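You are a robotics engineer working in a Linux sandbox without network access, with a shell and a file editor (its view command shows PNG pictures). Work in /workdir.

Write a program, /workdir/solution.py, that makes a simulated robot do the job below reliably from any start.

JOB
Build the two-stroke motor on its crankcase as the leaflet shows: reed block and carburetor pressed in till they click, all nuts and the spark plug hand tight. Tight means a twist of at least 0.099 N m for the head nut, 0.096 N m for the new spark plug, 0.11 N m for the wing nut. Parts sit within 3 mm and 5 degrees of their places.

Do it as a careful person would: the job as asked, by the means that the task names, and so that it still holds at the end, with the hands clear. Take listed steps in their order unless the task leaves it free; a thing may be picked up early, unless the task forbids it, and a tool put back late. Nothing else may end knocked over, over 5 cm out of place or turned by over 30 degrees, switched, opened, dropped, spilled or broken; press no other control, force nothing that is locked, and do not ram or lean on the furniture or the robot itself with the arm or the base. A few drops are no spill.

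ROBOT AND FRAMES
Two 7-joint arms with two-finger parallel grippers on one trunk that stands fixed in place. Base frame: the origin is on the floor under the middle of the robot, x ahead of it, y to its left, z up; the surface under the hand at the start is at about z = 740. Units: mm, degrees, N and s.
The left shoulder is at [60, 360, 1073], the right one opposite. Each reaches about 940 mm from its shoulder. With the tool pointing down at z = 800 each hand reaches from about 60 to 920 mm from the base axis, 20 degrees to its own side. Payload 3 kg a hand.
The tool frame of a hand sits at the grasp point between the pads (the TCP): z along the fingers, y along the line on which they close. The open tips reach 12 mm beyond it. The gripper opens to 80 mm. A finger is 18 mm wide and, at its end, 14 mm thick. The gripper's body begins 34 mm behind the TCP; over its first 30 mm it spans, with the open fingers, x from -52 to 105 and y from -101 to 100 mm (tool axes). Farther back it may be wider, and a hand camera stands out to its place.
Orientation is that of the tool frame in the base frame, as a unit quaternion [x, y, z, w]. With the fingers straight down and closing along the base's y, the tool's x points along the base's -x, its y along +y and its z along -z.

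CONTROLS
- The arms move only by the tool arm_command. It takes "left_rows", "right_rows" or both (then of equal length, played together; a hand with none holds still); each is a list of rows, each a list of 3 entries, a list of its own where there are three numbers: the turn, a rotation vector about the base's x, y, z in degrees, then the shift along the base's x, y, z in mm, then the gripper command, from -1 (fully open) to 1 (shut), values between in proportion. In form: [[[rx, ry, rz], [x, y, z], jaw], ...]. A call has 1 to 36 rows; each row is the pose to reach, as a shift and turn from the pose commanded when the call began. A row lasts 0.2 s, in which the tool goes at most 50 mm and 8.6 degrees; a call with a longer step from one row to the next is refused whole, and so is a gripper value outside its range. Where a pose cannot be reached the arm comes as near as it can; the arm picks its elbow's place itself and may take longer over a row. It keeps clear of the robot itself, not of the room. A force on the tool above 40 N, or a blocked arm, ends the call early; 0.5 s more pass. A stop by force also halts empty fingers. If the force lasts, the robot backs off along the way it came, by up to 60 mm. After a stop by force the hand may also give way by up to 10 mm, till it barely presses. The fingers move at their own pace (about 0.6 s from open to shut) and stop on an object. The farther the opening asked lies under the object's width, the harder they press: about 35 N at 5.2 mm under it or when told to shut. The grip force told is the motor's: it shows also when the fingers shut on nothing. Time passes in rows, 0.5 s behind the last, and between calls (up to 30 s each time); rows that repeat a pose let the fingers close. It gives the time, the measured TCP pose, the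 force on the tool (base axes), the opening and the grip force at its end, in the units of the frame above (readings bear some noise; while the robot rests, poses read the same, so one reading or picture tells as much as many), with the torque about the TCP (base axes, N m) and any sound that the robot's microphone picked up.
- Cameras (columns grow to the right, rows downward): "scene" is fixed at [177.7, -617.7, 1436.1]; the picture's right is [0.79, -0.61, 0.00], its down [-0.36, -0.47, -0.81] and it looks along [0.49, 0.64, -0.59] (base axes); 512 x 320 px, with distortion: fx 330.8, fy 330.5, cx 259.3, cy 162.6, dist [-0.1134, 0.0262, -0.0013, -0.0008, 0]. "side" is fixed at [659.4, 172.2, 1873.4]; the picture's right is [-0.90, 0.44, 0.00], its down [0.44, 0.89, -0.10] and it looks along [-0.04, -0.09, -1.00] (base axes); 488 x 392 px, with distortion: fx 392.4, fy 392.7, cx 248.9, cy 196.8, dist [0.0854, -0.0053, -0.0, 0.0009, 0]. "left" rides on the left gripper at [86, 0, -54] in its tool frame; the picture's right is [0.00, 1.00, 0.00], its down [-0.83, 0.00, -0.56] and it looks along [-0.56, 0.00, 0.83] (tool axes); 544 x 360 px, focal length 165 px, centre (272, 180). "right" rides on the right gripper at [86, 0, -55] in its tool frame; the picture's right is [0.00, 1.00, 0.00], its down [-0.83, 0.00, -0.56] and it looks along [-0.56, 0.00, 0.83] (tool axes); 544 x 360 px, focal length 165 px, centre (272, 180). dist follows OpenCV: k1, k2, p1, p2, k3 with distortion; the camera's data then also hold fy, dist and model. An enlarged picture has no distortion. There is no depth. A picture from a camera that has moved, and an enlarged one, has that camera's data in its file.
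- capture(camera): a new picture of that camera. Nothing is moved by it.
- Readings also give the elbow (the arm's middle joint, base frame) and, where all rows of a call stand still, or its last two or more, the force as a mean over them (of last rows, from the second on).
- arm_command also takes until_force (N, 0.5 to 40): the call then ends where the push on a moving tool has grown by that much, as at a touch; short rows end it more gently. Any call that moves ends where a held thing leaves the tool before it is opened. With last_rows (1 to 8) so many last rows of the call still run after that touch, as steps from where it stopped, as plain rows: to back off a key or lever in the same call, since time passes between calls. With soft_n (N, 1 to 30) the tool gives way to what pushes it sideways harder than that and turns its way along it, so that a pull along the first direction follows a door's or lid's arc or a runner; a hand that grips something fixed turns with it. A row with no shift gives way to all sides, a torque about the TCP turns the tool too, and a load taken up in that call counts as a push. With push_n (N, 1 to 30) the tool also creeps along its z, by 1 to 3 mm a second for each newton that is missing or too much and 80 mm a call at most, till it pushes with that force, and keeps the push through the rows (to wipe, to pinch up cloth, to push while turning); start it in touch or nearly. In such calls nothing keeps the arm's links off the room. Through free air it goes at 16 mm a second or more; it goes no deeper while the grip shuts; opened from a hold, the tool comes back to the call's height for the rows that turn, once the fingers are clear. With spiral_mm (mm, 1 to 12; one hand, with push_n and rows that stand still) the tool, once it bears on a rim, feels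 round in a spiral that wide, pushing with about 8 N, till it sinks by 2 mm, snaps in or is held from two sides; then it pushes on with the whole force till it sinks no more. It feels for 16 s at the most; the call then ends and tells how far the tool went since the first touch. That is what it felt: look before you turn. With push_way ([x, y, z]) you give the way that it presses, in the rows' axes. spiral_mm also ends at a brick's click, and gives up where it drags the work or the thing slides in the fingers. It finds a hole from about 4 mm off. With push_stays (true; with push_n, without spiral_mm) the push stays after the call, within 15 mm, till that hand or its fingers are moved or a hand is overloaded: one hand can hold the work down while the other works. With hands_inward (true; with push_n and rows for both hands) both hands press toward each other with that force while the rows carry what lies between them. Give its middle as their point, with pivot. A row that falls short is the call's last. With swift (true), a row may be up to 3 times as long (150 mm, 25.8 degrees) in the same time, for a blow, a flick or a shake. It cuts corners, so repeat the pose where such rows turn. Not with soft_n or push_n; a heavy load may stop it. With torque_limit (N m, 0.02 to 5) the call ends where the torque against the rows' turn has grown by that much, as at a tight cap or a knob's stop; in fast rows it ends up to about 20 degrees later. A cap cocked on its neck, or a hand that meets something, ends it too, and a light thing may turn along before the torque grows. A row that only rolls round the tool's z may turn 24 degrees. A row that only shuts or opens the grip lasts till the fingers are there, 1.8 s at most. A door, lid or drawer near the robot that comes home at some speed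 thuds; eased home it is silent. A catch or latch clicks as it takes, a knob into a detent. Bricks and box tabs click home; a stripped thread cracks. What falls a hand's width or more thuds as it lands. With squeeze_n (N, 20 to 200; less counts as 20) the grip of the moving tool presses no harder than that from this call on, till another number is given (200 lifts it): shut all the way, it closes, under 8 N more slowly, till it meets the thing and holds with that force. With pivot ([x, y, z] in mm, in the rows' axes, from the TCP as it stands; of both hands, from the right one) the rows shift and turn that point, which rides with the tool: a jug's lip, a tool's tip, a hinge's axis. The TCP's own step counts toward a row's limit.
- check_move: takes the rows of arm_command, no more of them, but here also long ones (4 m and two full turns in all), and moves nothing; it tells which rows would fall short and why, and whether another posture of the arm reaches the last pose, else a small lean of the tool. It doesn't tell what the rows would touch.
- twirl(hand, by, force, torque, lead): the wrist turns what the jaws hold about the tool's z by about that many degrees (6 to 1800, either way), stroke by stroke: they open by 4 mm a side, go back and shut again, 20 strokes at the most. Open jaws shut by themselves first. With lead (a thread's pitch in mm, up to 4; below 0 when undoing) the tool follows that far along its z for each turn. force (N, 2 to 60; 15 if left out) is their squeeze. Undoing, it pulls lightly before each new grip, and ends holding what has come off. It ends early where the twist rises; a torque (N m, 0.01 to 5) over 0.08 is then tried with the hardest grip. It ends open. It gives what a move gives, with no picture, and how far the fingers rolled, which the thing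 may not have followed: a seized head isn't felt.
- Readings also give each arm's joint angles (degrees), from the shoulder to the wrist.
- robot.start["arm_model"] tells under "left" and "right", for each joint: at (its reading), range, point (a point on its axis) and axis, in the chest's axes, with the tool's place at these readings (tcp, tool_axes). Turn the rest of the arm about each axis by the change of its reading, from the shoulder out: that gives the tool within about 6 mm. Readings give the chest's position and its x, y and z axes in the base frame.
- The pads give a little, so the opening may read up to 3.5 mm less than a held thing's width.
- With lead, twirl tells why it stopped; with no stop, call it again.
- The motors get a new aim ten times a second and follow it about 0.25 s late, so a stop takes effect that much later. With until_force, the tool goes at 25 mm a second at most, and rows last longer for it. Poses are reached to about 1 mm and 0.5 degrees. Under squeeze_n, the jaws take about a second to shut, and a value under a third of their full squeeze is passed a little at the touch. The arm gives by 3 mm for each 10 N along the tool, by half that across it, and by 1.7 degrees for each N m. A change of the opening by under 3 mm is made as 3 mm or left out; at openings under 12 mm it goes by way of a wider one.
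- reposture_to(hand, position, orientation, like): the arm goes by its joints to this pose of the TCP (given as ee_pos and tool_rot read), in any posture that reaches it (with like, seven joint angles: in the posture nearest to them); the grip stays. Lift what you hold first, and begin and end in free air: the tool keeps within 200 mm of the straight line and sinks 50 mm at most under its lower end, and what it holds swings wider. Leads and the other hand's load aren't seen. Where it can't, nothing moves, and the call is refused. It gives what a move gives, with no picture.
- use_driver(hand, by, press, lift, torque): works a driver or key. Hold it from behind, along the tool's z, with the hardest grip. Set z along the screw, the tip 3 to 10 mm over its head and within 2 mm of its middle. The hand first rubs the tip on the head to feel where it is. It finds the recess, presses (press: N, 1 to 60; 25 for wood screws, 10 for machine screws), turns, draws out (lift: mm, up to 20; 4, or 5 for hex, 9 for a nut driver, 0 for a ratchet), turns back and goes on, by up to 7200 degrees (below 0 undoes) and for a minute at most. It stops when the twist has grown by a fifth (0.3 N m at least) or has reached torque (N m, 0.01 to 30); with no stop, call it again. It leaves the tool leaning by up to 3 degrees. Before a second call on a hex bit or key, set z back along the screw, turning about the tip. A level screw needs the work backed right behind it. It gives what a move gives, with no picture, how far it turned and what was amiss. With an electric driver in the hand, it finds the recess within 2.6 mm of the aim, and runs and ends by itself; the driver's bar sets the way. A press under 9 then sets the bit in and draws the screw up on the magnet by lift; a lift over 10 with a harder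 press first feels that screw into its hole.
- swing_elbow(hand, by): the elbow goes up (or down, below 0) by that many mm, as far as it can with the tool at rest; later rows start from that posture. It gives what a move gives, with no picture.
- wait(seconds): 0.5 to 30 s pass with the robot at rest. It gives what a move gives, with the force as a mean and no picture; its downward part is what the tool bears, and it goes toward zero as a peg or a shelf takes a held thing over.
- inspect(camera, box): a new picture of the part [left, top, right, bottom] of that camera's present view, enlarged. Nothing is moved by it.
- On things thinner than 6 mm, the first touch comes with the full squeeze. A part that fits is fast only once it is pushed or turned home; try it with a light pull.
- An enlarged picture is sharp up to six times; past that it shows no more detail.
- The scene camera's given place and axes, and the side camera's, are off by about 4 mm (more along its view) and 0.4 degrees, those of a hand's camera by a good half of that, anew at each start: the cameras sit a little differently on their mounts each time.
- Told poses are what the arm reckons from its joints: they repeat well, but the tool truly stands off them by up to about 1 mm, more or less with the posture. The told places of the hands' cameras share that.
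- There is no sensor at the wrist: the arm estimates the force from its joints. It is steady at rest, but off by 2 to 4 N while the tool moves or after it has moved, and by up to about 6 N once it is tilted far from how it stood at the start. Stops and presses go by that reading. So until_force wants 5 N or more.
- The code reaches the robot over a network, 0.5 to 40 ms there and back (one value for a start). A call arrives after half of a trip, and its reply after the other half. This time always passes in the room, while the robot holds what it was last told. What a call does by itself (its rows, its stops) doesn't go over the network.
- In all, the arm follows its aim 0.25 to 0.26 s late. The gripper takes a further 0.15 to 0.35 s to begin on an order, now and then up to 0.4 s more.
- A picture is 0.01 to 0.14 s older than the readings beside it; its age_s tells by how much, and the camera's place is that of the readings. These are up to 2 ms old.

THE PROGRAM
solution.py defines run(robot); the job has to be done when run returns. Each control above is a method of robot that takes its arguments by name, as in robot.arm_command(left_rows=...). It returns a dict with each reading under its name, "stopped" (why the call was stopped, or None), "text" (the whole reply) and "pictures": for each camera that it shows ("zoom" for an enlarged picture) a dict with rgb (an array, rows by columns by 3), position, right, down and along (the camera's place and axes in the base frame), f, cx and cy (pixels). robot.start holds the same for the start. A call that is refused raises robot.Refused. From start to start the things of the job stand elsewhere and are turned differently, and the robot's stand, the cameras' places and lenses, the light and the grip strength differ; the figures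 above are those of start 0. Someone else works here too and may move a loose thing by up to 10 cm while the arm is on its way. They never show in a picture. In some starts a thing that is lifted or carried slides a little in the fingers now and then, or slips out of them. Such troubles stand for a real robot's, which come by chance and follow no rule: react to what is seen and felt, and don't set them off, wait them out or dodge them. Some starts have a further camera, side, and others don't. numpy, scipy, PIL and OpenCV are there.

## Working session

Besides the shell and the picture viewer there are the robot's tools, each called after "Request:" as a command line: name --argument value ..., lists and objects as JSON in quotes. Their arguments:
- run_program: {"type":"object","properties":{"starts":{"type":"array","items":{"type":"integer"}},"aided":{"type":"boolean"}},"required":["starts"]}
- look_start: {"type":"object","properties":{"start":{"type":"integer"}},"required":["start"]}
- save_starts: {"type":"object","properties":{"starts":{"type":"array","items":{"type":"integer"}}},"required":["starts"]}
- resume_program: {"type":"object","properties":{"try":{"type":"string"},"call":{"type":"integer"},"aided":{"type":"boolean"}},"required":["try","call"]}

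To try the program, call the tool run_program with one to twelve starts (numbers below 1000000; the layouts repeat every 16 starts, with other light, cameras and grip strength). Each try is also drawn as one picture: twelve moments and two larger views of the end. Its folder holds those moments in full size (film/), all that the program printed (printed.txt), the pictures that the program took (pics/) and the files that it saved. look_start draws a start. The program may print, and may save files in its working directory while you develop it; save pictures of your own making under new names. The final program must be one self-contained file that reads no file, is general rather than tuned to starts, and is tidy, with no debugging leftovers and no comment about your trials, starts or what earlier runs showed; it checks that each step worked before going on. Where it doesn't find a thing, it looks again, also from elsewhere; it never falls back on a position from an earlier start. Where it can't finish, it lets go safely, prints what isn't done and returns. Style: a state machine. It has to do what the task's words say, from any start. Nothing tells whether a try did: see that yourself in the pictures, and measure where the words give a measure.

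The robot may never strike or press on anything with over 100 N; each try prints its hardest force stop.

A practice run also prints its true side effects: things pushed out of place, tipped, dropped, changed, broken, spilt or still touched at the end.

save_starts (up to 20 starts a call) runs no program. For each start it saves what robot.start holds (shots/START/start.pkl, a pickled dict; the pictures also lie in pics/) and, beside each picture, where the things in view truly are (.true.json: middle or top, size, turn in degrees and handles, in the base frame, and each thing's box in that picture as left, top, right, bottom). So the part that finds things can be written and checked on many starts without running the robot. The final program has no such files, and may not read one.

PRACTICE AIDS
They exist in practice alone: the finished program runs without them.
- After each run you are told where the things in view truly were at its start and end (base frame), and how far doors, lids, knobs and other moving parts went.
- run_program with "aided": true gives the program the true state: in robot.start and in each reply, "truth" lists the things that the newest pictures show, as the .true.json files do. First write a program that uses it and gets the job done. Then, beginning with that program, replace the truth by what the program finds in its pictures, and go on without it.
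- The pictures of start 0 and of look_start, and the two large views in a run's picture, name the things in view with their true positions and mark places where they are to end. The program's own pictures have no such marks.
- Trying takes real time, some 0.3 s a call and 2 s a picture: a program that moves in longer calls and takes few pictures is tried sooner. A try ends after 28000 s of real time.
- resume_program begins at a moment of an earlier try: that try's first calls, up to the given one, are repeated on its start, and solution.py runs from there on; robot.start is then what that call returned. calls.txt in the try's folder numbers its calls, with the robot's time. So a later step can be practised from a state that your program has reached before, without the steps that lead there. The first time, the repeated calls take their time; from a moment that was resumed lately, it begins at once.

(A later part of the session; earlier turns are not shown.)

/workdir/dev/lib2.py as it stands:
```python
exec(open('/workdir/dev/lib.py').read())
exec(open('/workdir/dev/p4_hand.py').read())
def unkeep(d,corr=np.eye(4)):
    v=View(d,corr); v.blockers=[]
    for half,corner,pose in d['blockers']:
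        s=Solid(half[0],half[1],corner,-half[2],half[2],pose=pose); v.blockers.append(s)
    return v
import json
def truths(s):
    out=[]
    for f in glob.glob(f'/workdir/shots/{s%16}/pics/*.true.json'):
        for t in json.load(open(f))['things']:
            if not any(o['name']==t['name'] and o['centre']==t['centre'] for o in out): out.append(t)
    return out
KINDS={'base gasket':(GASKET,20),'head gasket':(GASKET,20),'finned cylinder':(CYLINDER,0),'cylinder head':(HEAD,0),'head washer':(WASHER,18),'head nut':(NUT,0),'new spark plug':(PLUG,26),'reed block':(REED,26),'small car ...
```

```bash
cd /workdir; cat dev/p4_hand.py dev/p5_plan.py dev/p5b_find.py
```

```text
# ---------------------------------------------------------------- the arms

FULL_GAP = 80.0
TIP = 12.0
WRIST_BACK, WRIST_ASIDE, FULL_STRETCH = 207.0, 88.0, 719.0
ROW_SHIFT, ROW_TURN, ROWS_PER_CALL = 45.0, 8.0, 36
MAX_ZOOM = 6.0

GRIPPER_BODY = [Solid(20, 102, 8, -95, -34), Solid(16, 16, 0, -83, -44, (-36, 0)), Solid(14, 14, 0, -78, -48, (93, 0)),
                Solid(30, 8, 0, -80, -52, (50, 0)), disc(46, -250, -90)]


def finger_solids(gap):
    return [solid for side in (-1, 1) for solid in (Solid(9, 7, 0, -8, TIP, (0, side * (gap / 2 + 7))),
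                                                    Solid(10.5, 13, 0, -34, -8, (0, side * (gap / 2 + 13))))]


def between(start, end, share):
    return nudged(start, share * pose_error(start, end))


class Hand:
    """One arm with its gripper and camera."""

    def __init__(self, robot, side):
        self.robot, self.side, self.sign = robot, side, 1 if side == "left" else -1
        self.reading = robot.start
        model = robot.start["arm_model"][side]
        chest = np.array(robot.start["chest axes"], float)
        self.shoulder = np.array(robot.start["chest position"], float) + np.array(model["point"][0]) @ chest
        self.roll_range = model["range"][-1]
        self.correction = np.eye(4)
        self.first_view = View(robot.start["pictures"][side], self.correction)
        self.mount = inverse(self.pose) @ self.first_view.told
        self.asked_gap = FULL_GAP

    @property
    def pose(self):
        pose = frame(self.reading[self.side + "_ee_pos"])
        pose[:3, :3] = Rotation.from_quat(self.reading[self.side + "_tool_rot"]).as_matrix()
        return pose

    @property
    def gap(self):
        return float(self.reading[self.side + "_finger_gap"])

    @property
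    def force(self):
        return np.array(self.reading[self.side + "_wrist_force"], float)

    # What the arm can reach

    def inward(self, place, axis):
        """The direction across the tool's axis in which the wrist joint lies."""
        way = self.shoulder - place
        return unit(way - (way @ axis) * axis)

    def wrist(self, pose):
        return pose[:3, 3] - WRIST_BACK * pose[:3, 2] + WRIST_ASIDE * self.inward(pose[:3, 3], pose[:3, 2])

    def spare_reach(self, pose):
        return FULL_STRETCH - norm(self.wrist(pose) - self.shoulder)

    def roll(self, pose):
        """The angle that the last joint takes at this pose."""
        inward = self.inward(pose[:3, 3], pose[:3, 2])
        angle = self.sign * math.degrees(math.atan2(inward @ pose[:3, 1], inward @ pose[:3, 0]))
        middle = sum(self.roll_range) / 2
        return middle + wrapped(angle - middle)

    def spare_roll(self, pose):
        roll = self.roll(pose)
        return min(roll - self.roll_range[0], self.roll_range[1] - roll)

    def posed(self, place, axis, roll):
        axis = unit(np.asarray(axis, float))
        inward, pose = self.inward(place, axis), frame(place)
        pose[:3, :3] = np.column_stack([inward, np.cross(axis, inward), axis])
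        return pose @ frame(yaw=-self.sign * roll)

    def leaning(self, place, lean, roll):
        """The tool at this place with its fingers leaning away from the shoulder by so many degrees."""
        place = np.asarray(place, float)
        return self.posed(place, -UP - math.tan(math.radians(lean)) * self.inward(place, UP), roll)

    def route(self, start, end, count):
        """Poses from start to end along which the last joint stays within its range."""
        shares = np.arange(1, count + 1) / count
        first, last = self.roll(start), self.roll(end)
        if abs(last - first) < 45:
            return [between(start, end, share) for share in shares]
        blends = [(1 - share) * start + share * end for share in shares]
        return [self.posed(blend[:3, 3], blend[:3, 2], first + share * (last - first)) for blend, share in zip(blends, shares)]

    # Moving

    def send(self, control, **arguments):
        self.reading = getattr(self.robot, control)(**arguments)
        return self.reading["stopped"]

    def command(self, steps, **options):
        """Plays steps, each a shift and a turn from the present pose; tells why the call stopped, if it did."""
        jaw = float(np.clip(1 - 2 * self.asked_gap / FULL_GAP, -1, 1))
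        rows = [[np.degrees(step[3:]).tolist(), step[:3].tolist(), jaw] for step in steps]
        return self.send("arm_command", **{self.side + "_rows": rows}, **options)

    def move(self, *goals, pace=ROW_SHIFT, **options):
        """Goes through the poses at so many mm a row; tells why it stopped short, if it did."""
        poses, start = [], self.pose
        for goal in goals:
            turn = max(norm(turn_between(start, goal)), abs(self.roll(goal) - self.roll(start)))
            count = max(1, math.ceil(norm(goal[:3, 3] - start[:3, 3]) / pace), math.ceil(turn / ROW_TURN))
            while True:
                leg = self.route(start, goal, count)
                if all(norm(turn_between(a, b)) <= ROW_TURN for a, b in zip([start] + leg, leg)):
                    break
                count += 1
            poses, start = poses + leg, goal
        while poses:
            start = self.pose
            steps = [pose_error(start, pose) for pose in poses[:ROWS_PER_CALL]]
            steps = list(itertools.takewhile(lambda step: norm(step[3:]) < 3.0, steps))
            stop = self.command(steps, **options)
            if stop:
                return stop
            poses = poses[len(steps):]
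        return None

    def set_gap(self, gap, **options):
        self.asked_gap = gap
        return self.command([np.zeros(6)], **options)

    # Looking

    def look(self, points, zoom=None):
        """An enlarged picture of the points. At a given zoom it is pieced together from as many as that takes."""
        base = self.first_view
        local = apply(inverse(self.pose @ self.mount @ self.correction), points)
        pixels = np.clip(base.centre + 0.5 + base.focal * local[:, :2] / np.maximum(local[:, 2:], 20), 0, base.size)
        low, high = pixels.min(0), pixels.max(0)
        zoom = zoom or float(np.clip(np.min(base.size / np.maximum(high - low, 1)), 1.1, MAX_ZOOM))
        tile = base.size / zoom
        counts = np.clip(np.ceil((high - low) / tile - 0.15), 1, int(zoom)).astype(int)
        corner = np.clip((low + high - counts * tile) / 2, 0, base.size - counts * tile)
        boxes = [[corner + tile * (column, row) for column in range(counts[0])] for row in range(counts[1])]
        tiles = [[self.robot.inspect(camera=self.side, box=np.r_[box, box + tile].tolist())["pictures"]["zoom"]
                  for box in row] for row in boxes]
        view = View({**tiles[0][0], "rgb": np.vstack([np.hstack([one["rgb"] for one in row]) for row in tiles])},
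                    self.correction)
        view.blockers = [solid.placed(self.pose) for solid in finger_solids(self.gap) + GRIPPER_BODY[:1]]
        return view


# ---------------------------------------------------------------- planning grasps and ways

MARGINS = (2, 4, 7, 12)
LEAST_REACH, LEAST_ROLL = 7.0, 12.0


class Terrain:
    """The heights of all that stands on the bench, on a 1 mm grid, widened by each of the margins."""
    CORNER, SIZE = np.array([380, -850]), np.array([800, 1600])

    def __init__(self, solids, bench):
        points = np.vstack([solid.points(1.5) for solid in solids])
        heights = np.full(self.SIZE, bench, np.float32)
        np.maximum.at(heights, self.cells(points), points[:, 2].astype(np.float32))
        self.maps = []
        for more in np.diff((0, *MARGINS)):
            heights = cv2.dilate(heights, cv2.getStructuringElement(cv2.MORPH_ELLIPSE, (2 * more + 1, 2 * more + 1)))
            self.maps.append(heights)

    def cells(self, points):
        return tuple(np.clip(np.rint(points[:, :2] - self.CORNER).astype(int), 0, self.SIZE - 1).T)

    def headroom(self, points):
        """For each margin, how far the points are at least above the terrain."""
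        cells = self.cells(points)
        return np.array([np.min(points[:, 2] - heights[cells]) for heights in self.maps])


BODY_POINTS = np.vstack([solid.points(3 if index < 4 else 12) for index, solid in enumerate(GRIPPER_BODY)])
BODY_POINTS = BODY_POINTS[(BODY_POINTS[:, 2] > -90) | (np.hypot(*BODY_POINTS[:, :2].T) < 47)]
ARM_RING = ring(55, -50, count=12)[:, :3]


@functools.lru_cache(maxsize=None)
def finger_points(gap):
    return np.vstack([solid.points(3) for solid in finger_solids(gap)])


def headroom(hand, pose, gap, terrain):
    """For each margin, how far the hand could sink from this pose before it comes that near to anything."""
    wrist = hand.wrist(pose)
    arm = [wrist + share * (hand.shoulder - wrist) + ARM_RING for share in (0, 0.1, 0.2)]
    body = terrain.headroom(np.vstack([apply(pose, BODY_POINTS), *arm])) - MARGINS
    return np.minimum(body, terrain.headroom(apply(pose, finger_points(gap))) - 1.0)


def strain(hand, pose, gap, terrain, give=0.0):
    """How awkward a pose is, infinite where it can't be taken, and how far it has to be raised (`give` at most)."""
    reach, roll = hand.spare_reach(pose), hand.spare_roll(pose)
    if reach < LEAST_REACH or roll < LEAST_ROLL:
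        return math.inf, 0.0
    room = headroom(hand, pose, gap, terrain)
    if room[0] + give < 0:
        return math.inf, 0.0
    raised = max(0.0, -room[1] if room[1] + give >= 0 else -room[0])
    tightness = np.dot(room + raised < 0, (0, 18, 6, 3))
    return tightness + 0.3 * raised + max(0, 25 - reach) + 0.3 * max(0, 50 - roll) + 0.02 * abs(hand.roll(pose)), raised


def hold_for(grip, place, angle, pitch):
    """The tool's pose in the frame of the part that it holds."""
    lean = math.radians(pitch)
    return frame((place, 0, grip.tip + TIP * math.cos(lean) + 9 * abs(math.sin(lean))), angle, 180 + pitch)


@functools.lru_cache(maxsize=None)
def holds_of(kind):
    """All holds in which the gripper's body keeps clear of the part, as (grip, place, angle, pitch)."""
    holds = [(grip, *hold) for grip in kind.grips
             for hold in itertools.product(grip.places, grip.angles, range(-grip.pitch, grip.pitch + 1, 5))]
    return [hold for hold in holds
            if all(solid.distance(apply(hold_for(*hold), BODY_POINTS[::3])).min() > 3 for solid in kind.shape.solids)]


@dataclass
class Plan:
    """One hand's way to take a thing and set it down, turned by `yaw` on its seat and let go `release` above it."""
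    cost: float
    hand: Hand
    thing: Thing
    grip: Grip
    hold: np.ndarray
    rock: float
    yaw: float
    release: float

    @property
    def grasp(self):
        return self.thing.pose @ self.hold @ frame(roll=self.rock)


def plans_for(hand, thing, here, seat, there, release, period):
    """All ways in which the hand can take the thing from the terrain `here` to the seat in the terrain `there`.
    The thing may be turned on the seat by multiples of the period and let go between the heights of `release`."""

    @functools.lru_cache(maxsize=None)
    def setting_down(grip, place, angle, pitch, yaw):
        pose = shifted(seat @ frame(yaw=yaw) @ hold_for(grip, place, angle, pitch), release[0] * UP)
        return strain(hand, pose, grip.open_gap, there, release[1] - release[0])

    for grip, place, angle, pitch in holds_of(thing.kind):
        hold = hold_for(grip, place, angle, pitch)
        awkward = max(0.8 * pitch, -2 * pitch) + 0.8 * abs(place)
        cost, rock = min((strain(hand, thing.pose @ hold @ frame(roll=rock), grip.open_gap, here)[0] + 3 * abs(rock), rock)
                         for rock in np.unique(np.linspace(-grip.rock, grip.rock, 7)))
        for yaw in range(0, 360, period) if cost < math.inf else ():
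            more, raised = setting_down(grip, place, *((angle, pitch, yaw) if place else ((angle + yaw) % 360, pitch, 0)))
            if more < math.inf:
                yield Plan(awkward + cost + more, hand, thing, grip, hold, rock, yaw, release[0] + raised)


# ---------------------------------------------------------------- finding things

def lying(shape, shift, rise, turn):
    """A spread for a thing that stands level."""
    return np.array([shift, shift, rise, 0.01, 0.01, turn if shape.period else 0.01])


def has_tint(view, kind, pose):
    tint = kind.tint
    spots = apply(pose, ring(tint.radius, tint.height)[:, :3])
    spots = spots[view.frames(spots) & view.unhidden(spots)]
    if len(spots) < 4:
        return True
    red, green, blue = np.median(np.log(view.colour(spots) + 8), axis=0)
    return tint.red[0] < red - green < tint.red[1] and tint.yellow[0] < green - blue < tint.yellow[1]


def sightings(view, shape, area, height, count, yaw=0.0, span=360.0):
    """The likeliest poses of a level shape at this height within the area (its two corners), as (clarity, pose)."""
    step = max(shape.step, min(shape.radius / 12, 3.0))
    marks = [np.arange(low + 60, high + 59, 120) for low, high in zip(*area)]
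    found = [peak for x, y in itertools.product(*marks)
             for peak in peaks(view, shape, frame((x, y, height), yaw), 60 + step, step, span, min(count, 3))]
    poses = [fit([view], shape, pose, lying(shape, 4, 0.5, 8), (3, 2, 1.5))
             for _, pose in sorted(found, key=lambda peak: -peak[0])[:count]]
    return sorted(((clarity(view, shape, pose) or 0.0, pose) for pose in poses), key=lambda seen: -seen[0])


def apart(first, second):
    reach = max(first.kind.shape.radius, second.kind.shape.radius)
    return norm((first.pose - second.pose)[:2, 3]) > 0.8 * reach


def sort_out(seen, wanted, taken):
    """Of sighted things, clearest first, those that don't stand in another's place, as many of a kind as wanted."""
    chosen = []
    for _, thing in sorted(seen, key=lambda one: -one[0]):
        over = thing.pose[:3, 3] + np.outer(np.arange(2, 200, 4), UP)
        if (sum(other.kind is thing.kind for other in chosen) < wanted.count(thing.kind)
                and all(apart(thing, other) for other in chosen) and all(solid.distance(over).min() > 2 for solid in taken)):
            chosen.append(thing)
    return chosen
```

```bash
cd /workdir; cat dev/p6_job.py dev/x_dev.py dev/build.py
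```

```text
# ---------------------------------------------------------------- the job

HOVER = 75.0
CALIBRATION_POSES = ((0, 0), (0, 75), (30, 0), (0, -75), (0, -150), (35, -160))
SURVEY_SHIFTS = ((0, 0), (-60, 90), (70, -90), (40, 130))
ENGINE_BOX = [(x, y, z) for x, z in ((-50, 0), (135, 0), (-32, 95), (32, 95)) for y in (-38, 38)]
MAX_SETBACKS = 6


class Stuck(Exception):
    """The job can't go on."""


def around(shape, pose, border):
    points = apply(pose, shape.edges[:, :3])
    return np.vstack([points + border * way for way in np.vstack([np.eye(3), -np.eye(3)])[[0, 1, 3, 4]]])


class Builder:
    """The state machine: each state is a method that does one stage and returns the state that follows."""

    def __init__(self, robot):
        self.hands = [Hand(robot, side) for side in ("left", "right")]
        self.engine = {}
        self.fixtures = {}
        self.loose, self.fitted = [], []
        self.plan = self.spot = self.views = self.held = None
        self.setbacks = self.surveys = 0

    def run(self):
        state = self.find_crankcase
        while state is not None:
            state = state()

    # What is known

    @property
    def step(self):
        return STEPS[len(self.fitted)]

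    def bench(self, hand):
        return self.engine[hand][2, 3] - DECK_HEIGHT

    def built(self, hand):
        """The solids of the parts that are on the motor."""
        return [solid for thing in self.fitted for solid in thing.kind.shape.placed(self.engine[hand] @ thing.pose)]

    def terrain(self, hand, without=None):
        solids = CRANKCASE.placed(self.engine[hand]) + self.built(hand)
        solids += [solid for shape, pose in self.fixtures.items() for solid in shape.placed(pose)]
        solids += [solid for thing in self.loose if thing is not without for solid in thing.solids]
        return Terrain(solids, self.bench(hand))

    def seat(self, hand):
        """Where the present step's part belongs."""
        _, place, guide = self.step
        seat = frame(place)
        for thing in self.fitted:
            if thing.kind is guide:
                seat[:2, 3] = thing.pose[:2, 3]
        return self.engine[hand] @ seat

    def setback(self, why):
        self.setbacks += 1
        print(f"{self.step[0].name}: {why}")
        if self.setbacks > MAX_SETBACKS:
            raise Stuck(why)

    # Getting about

    def travel(self, hand, goal, load=None):
        """Goes up, across and down to the goal, or as near above it as is safe."""
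        for other in self.hands:
            rest = other.leaning(other.shoulder + (340, other.sign * 110, 30), 0, 0)
            if other is not hand and norm((other.pose - rest)[:3, 3]) > 20:
                self.cross(other, rest)
        self.cross(hand, goal, load)

    def cross(self, hand, goal, load=None):
        terrain, start = self.terrain(hand, self.plan.thing if load is not None else None), hand.pose

        def room(pose):
            below = math.inf if load is None else terrain.headroom(apply(pose, load))[-1]
            return min(below, headroom(hand, pose, FULL_GAP, terrain)[-1])

        def lifted(pose, height):
            pose = shifted(pose, (height - pose[2, 3]) * UP)
            while hand.spare_reach(pose) < 4:
                pose = shifted(pose, 3 * hand.inward(pose[:3, 3], UP))
            return pose

        goal = shifted(goal, max(0.0, 3 - room(goal)) * UP)
        height = max(start[2, 3], goal[2, 3])
        level = hand.route(lifted(start, height), lifted(goal, height), 40)
        height += max(0.0, 15 - min(map(room, level)))
        stop = hand.move(lifted(start, height), lifted(goal, height), goal)
        if stop:
            print("stopped on the way:", stop)

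    def register(self, hand, views):
        """Brings the hand's idea of the crankcase's place up to date."""
        for view in views:
            view.blockers += self.built(hand)
        self.engine[hand] = fit(views, CRANKCASE, self.engine[hand], np.array([0.5, 0.5, 0.15, 0.02, 0.02, 0.2]), (4, 3, 2, 1.5))

    # The states

    def find_crankcase(self):
        area = ((560, -360), (920, 360))
        bench = 740.0
        clear, pose = max((seen for hand in self.hands
                           for seen in sightings(hand.first_view, CRANKCASE, area, bench + DECK_HEIGHT, 2, -90, 120)),
                          key=lambda seen: seen[0])
        self.engine = {hand: pose for hand in self.hands}
        area = (pose[:2, 3] + (80, -120), pose[:2, 3] + (320, 360))
        self.fixtures[LEAFLET] = max((seen for hand in self.hands
                                      for seen in sightings(hand.first_view, LEAFLET, area, bench, 2, -90, 50)),
                                     key=lambda seen: seen[0])[1]
        return self.calibrate_cameras

    def calibrate_cameras(self):
        for hand in self.hands:
            views = []
            for lean, roll in CALIBRATION_POSES:
                pose = hand.leaning(apply(self.engine[hand], (30, 0, 30)), lean, roll) @ frame((0, 0, -125))
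                while hand.spare_reach(pose) < 15:
                    pose = shifted(pose, 10 * hand.inward(pose[:3, 3], UP))
                self.travel(hand, pose)
                views.append(hand.look(apply(self.engine[hand], ENGINE_BOX)))
            _, pose = peaks(views[0], CRANKCASE, self.engine[hand], 14, 2, 12)[0]
            hand.correction, self.engine[hand] = calibrate(views, CRANKCASE, pose)
        return self.survey

    def survey(self):
        wanted = [kind for kind, _, _ in STEPS[len(self.fitted):]]
        shift = SURVEY_SHIFTS[self.surveys % len(SURVEY_SHIFTS)]
        self.surveys += 1
        seen, supports = [], {shape: [] for shape in (BOARD, RACK) if shape not in self.fixtures}
        for hand in self.hands[::-1]:
            middle = self.engine[hand][:3, 3] + (5, hand.sign * 250, -DECK_HEIGHT)
            eye = middle + (shift[0] - 90, hand.sign * shift[1], 380)
            pose = frame(pitch=187)
            self.travel(hand, shifted(pose, eye - (pose @ hand.mount)[:3, 3]))
            view = hand.look(middle + [(x, y, 0) for x in (-235, 210) for y in (-235, 235)], 4)
            area = (middle[:2] - 240, middle[:2] + 240)
            for shape in supports:
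                supports[shape] += sightings(view, shape, area, middle[2], 3)
            for kind in dict.fromkeys(wanted):
                found = sightings(view, kind.shape, area, middle[2] + kind.rest, wanted.count(kind) + 5)
                seen += [(clear, Thing(kind, pose)) for clear, pose in found if clear > kind.clear and has_tint(view, kind, pose)]
        for shape, found in supports.items():
            clear, pose = max(found, key=lambda one: one[0])
            if clear > 0.5:
                self.fixtures[shape] = pose
        self.loose = sort_out(seen, wanted, CRANKCASE.placed(self.engine[self.hands[0]]) + LEAFLET.placed(self.fixtures[LEAFLET]))
        return self.choose

    def choose(self):
        if len(self.fitted) == len(STEPS):
            return self.finish
        kind = self.step[0]
        things = [thing for thing in self.loose if thing.kind is kind]
        if not things:
            self.setback("not found")
            return self.survey
        terrains = {thing: self.terrain(self.hands[0], thing) for thing in things}
        rise = kind.entry if kind.finish == "screw" else 0.0
        period = kind.shape.period if kind.shape.period > 60 else 15
        self.spot = None
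        plans = [plan for hand in self.hands for thing, terrain in terrains.items()
                 for plan in plans_for(hand, thing, terrain, shifted(self.seat(hand), rise * UP), terrain, kind.release, period)]
        if not plans:
            self.spot = self.free_spot(kind)
            plans = [plan for hand in self.hands for thing, terrain in terrains.items()
                     for plan in plans_for(hand, thing, terrain, self.spot, terrain, (0, 0), 15)]
        if not plans:
            raise Stuck("out of reach")
        self.plan = min(plans, key=lambda plan: plan.cost)
        return self.approach

    def free_spot(self, kind):
        """A bare place on the bench that both hands reach easily."""
        hand = self.hands[0]
        terrain, engine = self.terrain(hand), self.engine[hand]
        patch = grid(kind.shape.radius + 35, 8) + (self.bench(hand) + 1) * UP
        spots = [np.array([engine[0, 3] - back, y, 0]) for back in range(110, 201, 15) for y in range(-400, 401, 20)]
        spots = [spot for spot in spots if terrain.headroom(spot + patch)[-1] > 0]
        if not spots:
            raise Stuck("no room to set it down")
        spot = min(spots, key=lambda spot: max(norm((spot - hand.shoulder)[:2]) for hand in self.hands))
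        return frame(spot + (self.bench(hand) - kind.shape.hull[:, 2].min()) * UP, yaw_of(engine))

    def approach(self):
        plan = self.plan
        hand, thing, shape = plan.hand, plan.thing, plan.thing.kind.shape
        hand.asked_gap = FULL_GAP
        self.travel(hand, shifted(plan.grasp, HOVER * UP))
        view = hand.look(around(shape, thing.pose, 10))
        _, pose = peaks(view, shape, thing.pose, 10, 0.6 * shape.step, 24)[0]
        pose = fit([view], shape, pose, lying(shape, 3, 0.05, 8))
        if (clarity(view, shape, pose) or 0) < 0.8 * thing.kind.clear:
            self.setback("not where it was")
            return self.survey
        thing.pose, self.views = pose, [view]
        return self.grip

    def grip(self):
        plan = self.plan
        hand, thing, shape = plan.hand, plan.thing, plan.thing.kind.shape
        hand.set_gap(plan.grip.open_gap)
        stop = hand.move(shifted(plan.grasp, 35 * UP), pace=20) or hand.move(plan.grasp, pace=4, until_force=10)
        if stop:
            hand.move(shifted(hand.pose, HOVER * UP), pace=20)
            self.setback("the fingers met something: " + stop)
            return self.survey
        self.views.append(hand.look(around(shape, thing.pose, 3)))
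        thing.pose = fit(self.views, shape, thing.pose, lying(shape, 1, 0.7, 3), (8, 5, 4, 3, 2))
        held = inverse(hand.pose) @ thing.pose
        hand.set_gap(0, squeeze_n=plan.grip.squeeze)
        if not -4 < hand.gap - plan.grip.width < 2:
            hand.set_gap(plan.grip.open_gap)
            hand.move(shifted(hand.pose, HOVER * UP), pace=20)
            self.setback("the grip missed it")
            return self.survey
        self.held = inverse(plan.hold)
        self.held[[0, 2], 3] = held[[0, 2], 3] if not plan.rock else self.held[[0, 2], 3]
        hand.move(shifted(hand.pose, 25 * UP), pace=6)
        return self.carry

    def target(self, height):
        """The tool's pose that holds the part so high over where it is to go."""
        plan = self.plan
        seat = self.seat(plan.hand) if self.spot is None else self.spot
        wanted = seat @ frame(height * UP, plan.yaw)
        if plan.thing.kind.shape.period <= 60:
            place = wanted[:3, 3].copy()
            turn = (wanted @ plan.hold @ self.held)
            wanted = frame(place, yaw_of(turn))
        return wanted @ inverse(self.held)

    def study_hold(self):
        hand, shape = self.plan.hand, self.plan.thing.kind.shape
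        pose = hand.pose @ self.held
        view = hand.look(around(shape, pose, 3))
        loose = 1.5 if self.plan.rock else 0.06
        found = fit([view], shape, pose, np.array([loose] * 3 + [0.5, 0.5, 1.0 if shape.period else 0.01]), (8, 5, 4, 3, 2))
        self.held = inverse(hand.pose) @ found
        return clarity(view, shape, found)

    def carry(self):
        plan = self.plan
        hand, kind = plan.hand, plan.thing.kind
        entry = kind.entry if self.spot is None else 0.0
        self.travel(hand, self.target(entry + 45), apply(self.held, kind.shape.hull))
        if hand.gap < plan.grip.width - 4:
            self.loose.remove(plan.thing)
            self.setback("it slipped out")
            return self.survey
        self.study_hold()
        return self.insert if self.spot is None else self.set_down

    def set_down(self):
        plan = self.plan
        hand = plan.hand
        hand.move(self.target(8), pace=15)
        hand.move(self.target(-2), pace=1, until_force=6)
        plan.thing.pose = hand.pose @ self.held
        plan.thing.pose = frame((*plan.thing.pose[:2, 3], self.spot[2, 3]), yaw_of(plan.thing.pose))
        hand.set_gap(plan.grip.open_gap)
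        hand.move(shifted(hand.pose, 40 * UP), pace=15)
        return self.choose

    def engine_view(self, hand):
        view = hand.look(apply(self.engine[hand], ENGINE_BOX))
        if self.held is not None:
            view.blockers += self.plan.thing.kind.shape.placed(hand.pose @ self.held)
        return view

    def align(self, height):
        hand = self.plan.hand
        goal = self.target(height)
        hand.move(shifted(goal, 3 * UP), pace=3)
        aim = goal
        for _ in range(4):
            hand.move(aim, pace=1.5)
            error = pose_error(hand.pose, goal)
            if norm(error[:2]) < 0.2 and norm(error[3:]) < math.radians(0.25):
                break
            hand.move(shifted(goal, 4 * UP), pace=3)

    def insert(self):
        plan = self.plan
        hand, kind = plan.hand, plan.thing.kind
        views = [self.engine_view(hand)]
        hand.move(self.target(kind.entry + 10), pace=12)
        views.append(self.engine_view(hand))
        self.register(hand, views)
        self.align(kind.entry + 2.5)
        if kind.finish == "screw":
            stop = hand.move(self.target(kind.entry - 5), pace=0.7, until_force=6)
            return self.screw
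        bottom = plan.release if plan.release else -1.5
        stop = hand.move(self.target(kind.entry - 5), pace=1.0, until_force=8)
        if not stop:
            stop = hand.move(self.target(bottom), pace=2.5, until_force=10)
        height = (hand.pose @ self.held - self.seat(hand))[2, 3]
        if kind.finish == "press":
            return self.press
        if height > plan.release + 2:
            self.setback(f"it sticks {height:.1f} mm above its seat")
            hand.move(self.target(kind.entry + 45), pace=6)
            self.study_hold()
            return self.insert
        return self.release

    def screw(self):
        hand = self.plan.hand
        for _ in range(5):
            hand.send("twirl", hand=hand.side, by=1800, force=15, torque=0.16, lead=1.0)
            if hand.reading["stopped"]:
                break
        return self.release

    def press(self):
        return self.release

    def release(self):
        plan = self.plan
        hand = plan.hand
        hand.set_gap(plan.grip.open_gap)
        self.held = None
        rise = max(0.0, plan.thing.kind.entry - plan.release)
        hand.move(shifted(hand.pose, rise * UP), pace=8)
        hand.move(shifted(hand.pose, 35 * UP), pace=20)
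        return self.verify

    def verify(self):
        plan = self.plan
        hand, kind = plan.hand, plan.thing.kind
        hand.set_gap(FULL_GAP)
        seat = self.seat(hand) @ frame(yaw=plan.yaw)
        view = hand.look(around(kind.shape, seat, 8))
        found = fit([view], kind.shape, seat, np.array([0.3, 0.3, 2, 0.5, 0.5, 1]))
        self.loose.remove(plan.thing)
        self.fitted.append(Thing(kind, inverse(self.engine[hand]) @ seat))
        self.setbacks = 0
        return self.choose

    def finish(self):
        return None


def run(robot):
    try:
        Builder(robot).run()
    except Stuck as why:
        print("Not done:", why)


# ================================================================ dev hooks
import pickle, time, sys, base64, zlib, builtins, traceback
np.set_printoptions(precision=2, suppress=True, linewidth=200)
_log = []
_n = [0]
def log(*a):
    _log.append(f'[{_n[0]}] ' + ' '.join(str(x) for x in a))
    with open('log.txt', 'a') as f: f.write(_log[-1] + '\n')
def print(*a):
    log('PRINT', *a); builtins.print(f'[{_n[0]}]', *a)
def desc(p): return f'({p[0,3]:.2f},{p[1,3]:.2f},{p[2,3]:.2f}) y{yaw_of(p):.1f} t{tilt_of(p):.1f}'
class Proxy:
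    def __init__(s, r): s.r = r; s.start = r.start; s.truth = None
    def __getattr__(s, name):
        def call(**kw):
            r = getattr(s.r, name)(**kw); _n[0] += 1
            if r.get('truth'): s.truth = r['truth']
            if name != 'inspect':
                side = 'left' if 'left_rows' in kw or kw.get('hand') == 'left' else 'right'
                opts = {k: v for k, v in kw.items() if not k.endswith('rows') and k != 'hand'}
                extra = [l for l in r['text'].split('\n') if not l.startswith(('left', 'right', 'time', 'chest'))]
                if side + '_ee_pos' in r:
                    log('   ', name[:5], side[0], len(kw.get(side + '_rows', ())), opts or '', r[side + '_ee_pos'], 'F', r[side + '_wrist_force'], 'M', r[side + '_moment'], 'gap', r[side + '_finger_gap'], r[side + '_finger_force'], 't', r['time'], ' '.join(extra)[:400])
            return r
        return call
SHAPES = {k: v for k, v in list(globals().items()) if isinstance(v, Shape)}
KINDS = {k.name: k for k, _, _ in STEPS}
def sname(shape): return next((k for k, v in SHAPES.items() if v is shape), '?')
def keep(v): return dict(rgb=v.rgb.astype(np.uint8), pose=v.pose, f=v.focal, centre=v.centre, blockers=[(s.half, s.corner, s.pose) for s in v.blockers])
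_fit = fit
_k = [0]
def fit(views, shape, pose, spread, *a, **kw):
    out = _fit(views, shape, pose, spread, *a, **kw)
    who = sys._getframe(1).f_code.co_name
    if who in ('sightings', '<listcomp>') or QUIET: return out
    cl = [round(clarity(v, shape, out) or 0, 2) for v in views]
    _k[0] += 1
    log('  fit', _k[0], who, sname(shape), desc(out), 'moved', np.r_[(out - pose)[:3, 3], turn_between(pose, out)], cl)
    v = views[-1]
    if v.size[0] <= 1100:
        im = np.ascontiguousarray(v.rgb[:, :, ::-1].astype(np.uint8))
        e, _ = v.seen(shape, out)
        for q in v.outline(e)[1]: cv2.circle(im, tuple(np.round(q * 16).astype(int)), 14, (0, 255, 0), -1, cv2.LINE_AA, 4)
        cv2.imwrite(f'f{_k[0]:03d}_{_n[0]}_{who[:6]}.jpg', im)
    return out
QUIET = False
_look = Hand.look
def look(self, *a, **kw):
    v = _look(self, *a, **kw)
    with open('views.pkl', 'ab') as f:
        d = keep(v); d.pop('rgb'); pickle.dump((_n[0], self.side, self.pose, self.gap, d), f)
    return v
Hand.look = look
def dump(b):
    th = lambda L: [(t.kind.name, t.pose) for t in L]
    d = dict(n=_n[0], engine=[b.engine[h] for h in b.hands], fixtures={sname(s): p for s, p in b.fixtures.items()}, loose=th(b.loose), fitted=th(b.fitted), surveys=b.surveys,
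             hands=[(h.correction, h.asked_gap) for h in b.hands])
    pickle.dump(d, open(f'state_{_n[0]}.pkl', 'wb'))
def restore(robot, d):
    first = pickle.loads(zlib.decompress(base64.b64decode(FIRST)))
    for s in ('left', 'right'): first['pictures'][s]['rgb'] = np.zeros((360, 544, 3), np.uint8)
    now = robot.start; robot.start = first
    b = Builder(robot); _n[0] = d['n']
    now = robot.r.wait(seconds=0.5); _n[0] += 1
    for h, e, (c, g) in zip(b.hands, d['engine'], d['hands']): h.reading, h.correction, h.asked_gap = now, c, g; b.engine[h] = e
    b.fixtures = {SHAPES[k]: p for k, p in d['fixtures'].items()}
    b.loose = [Thing(KINDS[k], p) for k, p in d['loose']]; b.fitted = [Thing(KINDS[k], p) for k, p in d['fitted']]; b.surveys = d['surveys']
    return b
def _wrap(name):
    f = getattr(Builder, name)
    def g(self):
        if name == 'choose':
            dump(self)
            if len(self.fitted) >= STOP_AT: return None
        t = time.time()
        log(name.upper(), (self.step[0].name if len(self.fitted) < len(STEPS) else ''), len(self.fitted))
        r = f(self)
        if name == 'choose' and self.plan:
            p = self.plan; log('  plan', p.hand.side, round(p.cost), desc(p.thing.pose), 'hold', desc(p.hold @ frame(pitch=180)), 'rock', p.rock, 'yaw', p.yaw, 'rel', round(p.release, 1), 'spot', self.spot is not None and desc(self.spot))
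        if name == 'survey': log('  found', len(self.loose), [(t.kind.name, t.pose[:2, 3].round()) for t in self.loose] if len(self.loose) != len(STEPS) - len(self.fitted) else '')
        return r
    g.__name__ = name
    setattr(Builder, name, g)
for _name in STATES.split(): _wrap(_name)
_run = run
def run(robot):
    robot = Proxy(robot); t = time.time()
    try:
        if STATE is None:
            d = {k: v for k, v in robot.start.items() if k not in ('pictures', 'truth')}
            d['pictures'] = {s: {k: v for k, v in robot.start['pictures'][s].items() if k != 'rgb'} for s in ('left', 'right')}
            pickle.dump(d, open('first.pkl', 'wb'))
            _run(robot)
        else:
            open('first.pkl', 'wb').write(zlib.decompress(base64.b64decode(FIRST)))
            b = restore(robot, pickle.loads(zlib.decompress(base64.b64decode(STATE))))
            Builder.__init__ = lambda self, r: self.__dict__.update(b.__dict__)
            Builder.find_crankcase = EXPERIMENT if 'EXPERIMENT' in globals() else lambda self: self.choose
            _run(robot)
    except Exception:
        print(traceback.format_exc()[-900:])
    log('END', round(time.time() - t))
import sys, glob, base64, zlib, re
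# build.py final | dev [stop_at] [state.pkl] [experiment.py]
parts=['p1_geo','p2_view','p3_shapes','p3b_parts','p4_hand','p5_plan','p5b_find','p6_job']
src=''.join(open(f'/workdir/dev/{p}.py').read() for p in parts)
if sys.argv[1]!='final':
    stop=int(sys.argv[2]) if len(sys.argv)>2 else 99
    job=open('/workdir/dev/p6_job.py').read()
    states=sorted(set(re.findall(r'(?:return|else|state =) self\.(\w+)(?=\s*(?:$|if ))',job,re.M))&set(re.findall(r'def (\w+)\(self\)',job))-{'step'})
    src+=f'\nSTOP_AT={stop}\nSTATES={" ".join(states)!r}\n'
    enc=lambda f:base64.b64encode(zlib.compress(open(f,'rb').read())).decode()
    if len(sys.argv)>3:
        src+=f'STATE={enc(sys.argv[3])!r}\nFIRST={enc(sys.argv[3].rsplit("/",1)[0]+"/first.pkl")!r}\n'
    else: src+='STATE=None\n'
    src+=open('/workdir/dev/x_dev.py').read()
    if len(sys.argv)>4: src+=open(sys.argv[4]).read()
open('/workdir/solution.py','w').write(src); compile(src,'s','exec'); print(len(src.split('\n')),'lines')
```

```bash
cd /workdir; head -c 9000 runs/009_start3/log.txt; ls runs/009_start3 | head -50; cat dev/lib3.py dev/mont.py
```

```text
[0] FIND_CRANKCASE base gasket 0
[0] CALIBRATE_CAMERAS base gasket 0
[1]     arm_c r 10  [399.5, -470.6, 1102.7] F [0.8, 0.9, -0.9] M [-0.14, 0.04, 0.12] gap 79.9 0.0 t 9.5 
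[2]     arm_c l 11  [733.3, 51.5, 974.8] F [-0.6, -0.5, -0.3] M [0.11, -0.17, 0.15] gap 79.9 0.0 t 12.5 
[4]     arm_c l 12  [733.2, 51.5, 975.1] F [-1.2, -0.8, 1.4] M [0.18, -0.19, 0.08] gap 79.9 0.2 t 15.5 
[6]     arm_c l 13  [675.9, 77.1, 958.5] F [-0.5, -0.8, 1.1] M [0.02, -0.05, 0.19] gap 79.9 0.0 t 18.8 
[8]     arm_c l 13  [733.0, 52.1, 973.7] F [-1.4, 1.1, 1.1] M [-0.01, -0.08, 0.17] gap 79.9 0.1 t 22.0 
[10]     arm_c l 12  [733.5, 51.3, 975.7] F [-2.2, -1.0, -0.1] M [0.34, -0.29, 0.17] gap 79.9 0.1 t 25.1 
[12]     arm_c l 7  [667.9, 81.5, 952.0] F [-1.5, -1.1, -0.1] M [0.23, -0.21, 0.33] gap 79.9 0.1 t 27.2 
[14]     arm_c l 29  [445.0, 405.1, 1103.4] F [-0.4, -1.5, 0.1] M [0.06, -0.16, 0.35] gap 79.9 0.1 t 34.1 
[15]     arm_c l 6  [400.4, 470.2, 1103.0] F [-1.1, 0.5, 0.3] M [0.03, -0.14, 0.0] gap 79.9 0.0 t 35.8 
[16]     arm_c r 18  [724.9, 47.6, 975.3] F [-0.6, 1.9, -3.2] M [-0.14, -0.23, -0.04] gap 79.9 0.0 t 40.3 
[18]     arm_c r 12  [725.3, 45.5, 975.1] F [0.7, -0.8, -2.3] M [0.0, -0.09, 0.12] gap 79.9 0.1 t 43.3 
[20]     arm_c r 13  [679.3, 18.9, 958.0] F [1.4, 2.6, 0.2] M [-0.08, 0.18, -0.05] gap 79.9 0.0 t 46.6 
[22]     arm_c r 13  [724.4, 46.4, 975.2] F [-0.5, 0.6, 0.9] M [0.03, -0.13, 0.02] gap 79.9 0.0 t 49.8 
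[24]     arm_c r 12  [725.2, 45.9, 974.3] F [-0.9, 1.6, -1.3] M [-0.11, -0.24, -0.03] gap 79.9 0.1 t 52.9 
[26]     arm_c r 7  [671.9, 14.1, 952.7] F [0.9, 0.8, -1.3] M [0.14, -0.01, 0.08] gap 79.9 0.0 t 54.9 
[27] SURVEY base gasket 0
[28]     arm_c r 26  [722.8, -147.5, 1056.3] F [0.8, 0.6, 1.5] M [-0.07, 0.06, -0.02] gap 79.9 0.0 t 61.0 
[29]     arm_c r 4  [728.1, -168.5, 1055.5] F [-0.4, 0.7, -0.6] M [-0.05, -0.15, 0.1] gap 79.9 0.0 t 62.4 
[36]     arm_c r 13  [400.0, -470.4, 1103.4] F [0.3, -0.9, 0.8] M [0.18, -0.09, 0.14] gap 79.9 0.0 t 83.3 
[37]     arm_c l 11  [728.5, 329.0, 1056.4] F [0.0, 0.5, 1.8] M [-0.09, -0.13, 0.19] gap 79.9 0.1 t 86.1 
[43]   found 19 
[43] CHOOSE base gasket 0
[43]   plan left 27 (693.56,395.69,760.69) y-88.3 t0.0 hold (0.00,0.00,8.00) y0.0 t0.0 rock 0.0 yaw 0 rel 54.0 spot False
[43] APPROACH base gasket 0
[44]     arm_c l 18  [693.8, 396.3, 842.9] F [-1.6, 0.4, -1.3] M [-0.04, -0.18, 0.16] gap 79.9 0.0 t 108.6 
[45]   fit 1 approach GASKET (693.24,395.65,760.63) y-88.3 t0.0 moved [-0.32 -0.04 -0.05  0.    0.   -0.02] [0.8]
[45] GRIP base gasket 0
[46]     arm_c l 1  [693.7, 396.2, 843.2] F [-1.5, 0.5, -0.9] M [-0.04, -0.18, 0.21] gap 73.9 0.0 t 109.8 
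[47]     arm_c l 2  [693.7, 395.4, 803.7] F [-0.8, 0.0, 0.6] M [0.0, -0.12, 0.08] gap 73.9 0.0 t 110.7 
[48]     arm_c l 9 {'until_force': 10} [693.2, 395.7, 768.7] F [-0.6, 0.4, 1.1] M [-0.09, -0.23, 0.1] gap 73.9 0.1 t 113.0 
[49]   fit 2 grip GASKET (693.36,395.19,759.78) y-88.4 t0.0 moved [ 0.12 -0.46 -0.86  0.   -0.   -0.01] [0.81, 0.76]
[50]     arm_c l 1 {'squeeze_n': 20} [693.2, 395.8, 768.8] F [-0.4, 0.5, 1.1] M [-0.08, -0.2, 0.08] gap 57.1 17.9 t 114.8 
[51]     arm_c l 5  [692.8, 396.4, 793.8] F [-1.4, -0.2, 0.2] M [0.06, -0.19, 0.25] gap 57.1 18.3 t 116.3 
[51] CARRY base gasket 0
[52]     arm_c l 13  [735.7, 80.5, 966.4] F [-0.4, -1.0, 0.6] M [0.04, -0.11, 0.26] gap 57.1 17.3 t 119.6 
[53]   fit 3 study_hold GASKET (735.70,80.02,957.40) y-90.4 t3.8 moved [-0.01  0.08 -0.08 -3.52  0.83 -0.06] [0.21]
[53] INSERT base gasket 0
[55]     arm_c l 3  [735.6, 81.7, 931.0] F [-1.2, 0.8, -0.6] M [-0.17, -0.15, 0.06] gap 57.1 17.8 t 120.8 
[56]   fit 4 register CRANKCASE (735.75,80.64,820.45) y-90.1 t0.1 moved [-0.13  0.   -0.04 -0.   -0.   -0.02] [0.47, 0.43]
[57]     arm_c l 2  [735.2, 80.0, 927.3] F [-1.2, 0.6, -0.4] M [0.03, -0.18, 0.19] gap 57.1 17.9 t 121.8 
[58]     arm_c l 3  [735.3, 80.3, 924.5] F [-1.1, 0.3, -0.5] M [-0.08, -0.17, 0.18] gap 57.1 17.7 t 123.0 
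[59]     arm_c l 2  [735.6, 80.8, 928.3] F [-2.1, -1.0, -1.5] M [0.01, -0.1, -0.02] gap 57.1 18.0 t 123.9 
[60]     arm_c l 3  [735.6, 80.6, 923.4] F [-2.1, -0.7, -0.9] M [0.08, -0.06, 0.14] gap 57.1 18.4 t 125.0 
[61]     arm_c l 7 {'until_force': 8} [735.7, 80.4, 916.7] F [-2.2, -0.8, -0.6] M [0.12, -0.17, 0.27] gap 57.1 18.2 t 126.9 
[62]     arm_c l 14 {'until_force': 10} [735.3, 80.8, 883.2] F [-1.4, 0.0, -0.3] M [0.07, -0.15, 0.17] gap 57.1 17.8 t 130.2 
[62] RELEASE base gasket 0
[63]     arm_c l 1  [735.3, 80.5, 883.3] F [-1.2, 0.0, -0.2] M [0.1, -0.13, 0.15] gap 74.2 0.1 t 131.4 
[64]     arm_c l 5  [735.0, 80.6, 922.0] F [-1.1, -0.3, -0.2] M [0.08, -0.18, 0.0] gap 74.2 0.0 t 132.9 
[65]     arm_c l 2  [735.0, 80.7, 956.6] F [-1.7, 0.4, 0.0] M [0.0, -0.19, 0.03] gap 74.2 0.0 t 133.8 
[65] VERIFY base gasket 0
[66]     arm_c l 1  [735.0, 80.8, 956.7] F [-1.6, 0.4, 0.1] M [-0.01, -0.17, 0.03] gap 79.9 0.0 t 134.9 
[67]   fit 5 verify GASKET (735.66,80.73,819.84) y-90.0 t0.2 moved [-0.09  0.09 -0.61  0.03 -0.06  0.05] [0.41]
[67] CHOOSE cylinder 1
[67]   plan left 14 (803.30,243.01,739.94) y-71.8 t0.0 hold (0.00,0.00,53.00) y0.0 t0.0 rock 0.0 yaw 0 rel 7.5 spot False
[67] APPROACH cylinder 1
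[68]     arm_c l 7  [804.0, 242.9, 868.3] F [-2.0, -0.2, 0.4] M [-0.12, -0.25, 0.02] gap 79.9 0.0 t 137.4 
[69]   fit 6 approach CYLINDER (803.11,242.20,739.93) y-71.9 t0.0 moved [-0.19 -0.8  -0.01  0.   -0.   -0.05] [0.78]
[69] GRIP cylinder 1
[70]     arm_c l 1  [803.9, 242.8, 867.8] F [-2.0, 0.0, -0.5] M [0.14, -0.22, 0.19] gap 73.9 0.0 t 138.5 
[71]     arm_c l 2  [802.3, 242.6, 827.4] F [-1.9, 1.1, 0.2] M [-0.13, -0.06, 0.17] gap 73.9 0.1 t 139.4 
[72]     arm_c l 9 {'until_force': 10} [803.1, 241.9, 793.1] F [-1.3, 0.6, 0.3] M [-0.12, -0.12, 0.06] gap 73.9 0.0 t 141.7 
[73]   fit 7 grip CYLINDER (803.06,242.05,739.53) y-71.9 t0.0 moved [-0.05 -0.15 -0.4  -0.   -0.    0.01] [0.78, 0.55]
[74]     arm_c l 1 {'squeeze_n': 200.0} [802.9, 241.9, 793.2] F [-0.5, 0.7, 0.1] M [-0.03, -0.02, 0.09] gap 57.8 32.0 t 143.4 
[75]     arm_c l 5  [803.7, 242.5, 818.2] F [-1.3, -0.7, -1.9] M [0.13, -0.14, 0.03] gap 57.8 31.9 t 144.9 
[75] CARRY cylinder 1
[76]     arm_c l 10  [789.2, 207.7, 1011.1] F [-0.9, -0.6, -0.5] M [0.14, -0.1, 0.07] gap 5.6 0.0 t 147.0 heard: thud stopped in row 6 (left hand): the held thing left the tool; the commanded pose is now the measured one
[76] PRINT stopped on the way: stopped in row 6 (left hand): the held thing left the tool; the commanded pose is now the measured one
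[76] PRINT cylinder: it slipped out
[76] SURVEY cylinder 1
[77]     arm_c l 19  [399.7, 469.9, 1102.9] F [-1.1, 0.6, 0.3] M [-0.05, -0.13, 0.13] gap 0.0 25.3 t 151.6 
[78]     arm_c r 11  [669.2, -257.9, 1056.3] F [1.1, 0.4, 2.3] M [0.02, -0.11, 0.06] gap 79.9 0.1 t 154.4 
[83]     arm_c r 11  [399.7, -470.3, 1102.7] F [2.3, 0.5, -1.3] M [-0.07, 0.08, -0.08] gap 79.9 0.1 t 171.7 
[84]     arm_c l 10  [669.0, 420.6, 1056.8] F [-1.8, 0.4, -0.4] M [-0.12, -0.26, -0.03] gap 0.0 24.9 t 174.3 
[88]   found 17 [('pleated filter', array([ 741., -250.])), ('filter cover', array([ 721., -331.])), ('filter dish', array([ 741., -139.])), ('washer', array([623., 359.])), ('washer', array([624., 309.])), ('head gasket', array([707., 273.])), ('washer', array([621., 409.])), ('washer', array([626., 259.])), ('head nut', array([ 564., -110.])), ('head nut', array([ 579., -178.])), ('reed block', array([ 876., -224.])), ('head nut', array([ 603., -249.])), ('spark plug', array([ 886., -159.])), ('head nut', array([ 668., -227.])), ('cylinder head', array([803., 383.])), ('carburetor', array([ 868., -296.])), ('wing nut', array([ 773., -336.]))]
[88] CHOOSE cylinder 1
[88] PRINT cylinder: not found
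[88]   plan left 14 (803.06,242.05,739.53) y-71.9 t0.0 hold (0.00,0.00,53.00) y0.0 t0.0 rock 0.0 yaw 0 rel 7.5 spot False
[88] SURVEY cylinder 1
[89]     arm_c l 10  [400.4, 469.0, 1102.6] F [-0.9, -0.2, 0.3] M [0.02, -0.16, 0.14] gap 0.0 25.3 t 188.2 
[90]     arm_c r 15  [754.8, -95.5, 1093.2] F [0.0, -0.1, -1.9] M [0.03, -0.08, 0.07] gap 79.9 0.1 t 192.0 
[97]     arm_c r 14  [399.4, -470.2, 1103.1] F [0.7, 1.4, -1.1] M [-0.08, -0.24, -0.01] gap 79.9 0.0 t 207.3 
[98]     arm_c l 13  [798.4, 239.4, 1057.6] F [-1.0, 0.3, 0.9] M [-0.13, -0.05, 0.14] gap 0.0 24.9 t 210.8 
[104]   found 17 [('pleated filter', array([ 741., -250.])), ('filter cover', array([ 720., -331.])), ('filter dish', array([ 740., -139.])), ('head gasket', array([707., 273.])), ('washer', array([621., 408.])), ('washer', array([623., 358.])), ('washer', array([626., 259.])), ('washer', array([624., 308.])), ('head nut', array([ 579., -178.])), ('cylinder head', array([803., 383.])), ('head nut', array([ 565., -110.])), ('head nut', array([ 604., -249.])), ('reed block', array([ 876., -224.])), ('head nut', array([ 668., -227.])), ('spark plug', array([ 886., -159.])), ('carburetor', array([ 867., -295.])), ('wing nut', array([ 773., -335.]))]
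[104] CHOOSE cylinder 1
[104] PRINT cylinder: not found
[104]   plan left 14 (803.06,242.05,739.53) y-71calls.txt
f001_45_approa.jpg
f002_49_grip.jpg
f003_53_study_.jpg
f004_56_regist.jpg
f005_67_verify.jpg
f006_69_approa.jpg
f007_73_grip.jpg
film
film.png
first.pkl
log.txt
pics
printed.txt
solution.py
state_104.pkl
state_126.pkl
state_142.pkl
state_154.pkl
state_170.pkl
state_43.pkl
state_67.pkl
state_88.pkl
views.pkl
import sys, types
sys.path.insert(0,'/workdir/dev')
exec(open('/workdir/dev/lib2.py').read())
for f in ('p3b_parts','p5_plan','p5b_find'): exec(open(f'/workdir/dev/{f}.py').read())
def hands(s):
    r=types.SimpleNamespace(start=pickle.load(open(f'/workdir/shots/{s%16}/start.pkl','rb')))
    return [Hand(r,h) for h in('left','right')]
import sys, cv2, numpy as np, glob
# usage: mont.py out cols rot(0/1) scale files...
out, cols, rot, sc = sys.argv[1], int(sys.argv[2]), int(sys.argv[3]), float(sys.argv[4])
ims=[]
for f in sys.argv[5:]:
    im=cv2.imread(f)
    if rot: im=im[::-1,::-1].copy()
    im=cv2.resize(im,(int(544*sc),int(360*sc)),interpolation=cv2.INTER_CUBIC if sc>1 else cv2.INTER_AREA)
    cv2.putText(im,f.split('/')[-1][:-4],(3,12),0,0.4,(0,255,255),1)
    ims.append(im)
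while len(ims)%cols: ims.append(np.zeros_like(ims[0]))
cv2.imwrite(out,np.vstack([np.hstack(ims[i:i+cols]) for i in range(0,len(ims),cols)]))
```

View /workdir/start0/pics/000_scene.png

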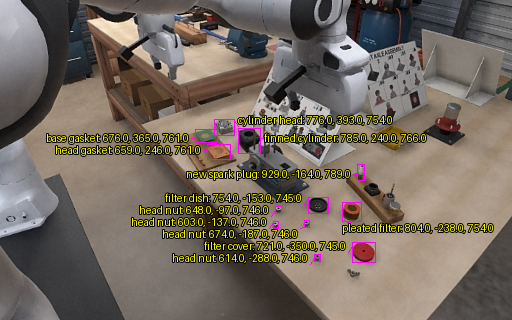

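```bash
cd /workdir; python dev/mont.py pics/m.png 3 1 1 runs/009_start3/f00[1-7]*.jpg; tail -5 runs/009_start3/calls.txt; ls runs/009_start3/film
```

```text
166 360.4 s inspect
167 360.4 s inspect
168 360.5 s inspect
169 360.5 s inspect
170 360.5 s inspect
00_0s.png
01_22s.png
02_34s.png
03_53s.png
04_109s.png
05_122s.png
06_145s.png
07_172s.png
08_226s.png
09_282s.png
10_318s.png
11_361s.png
```

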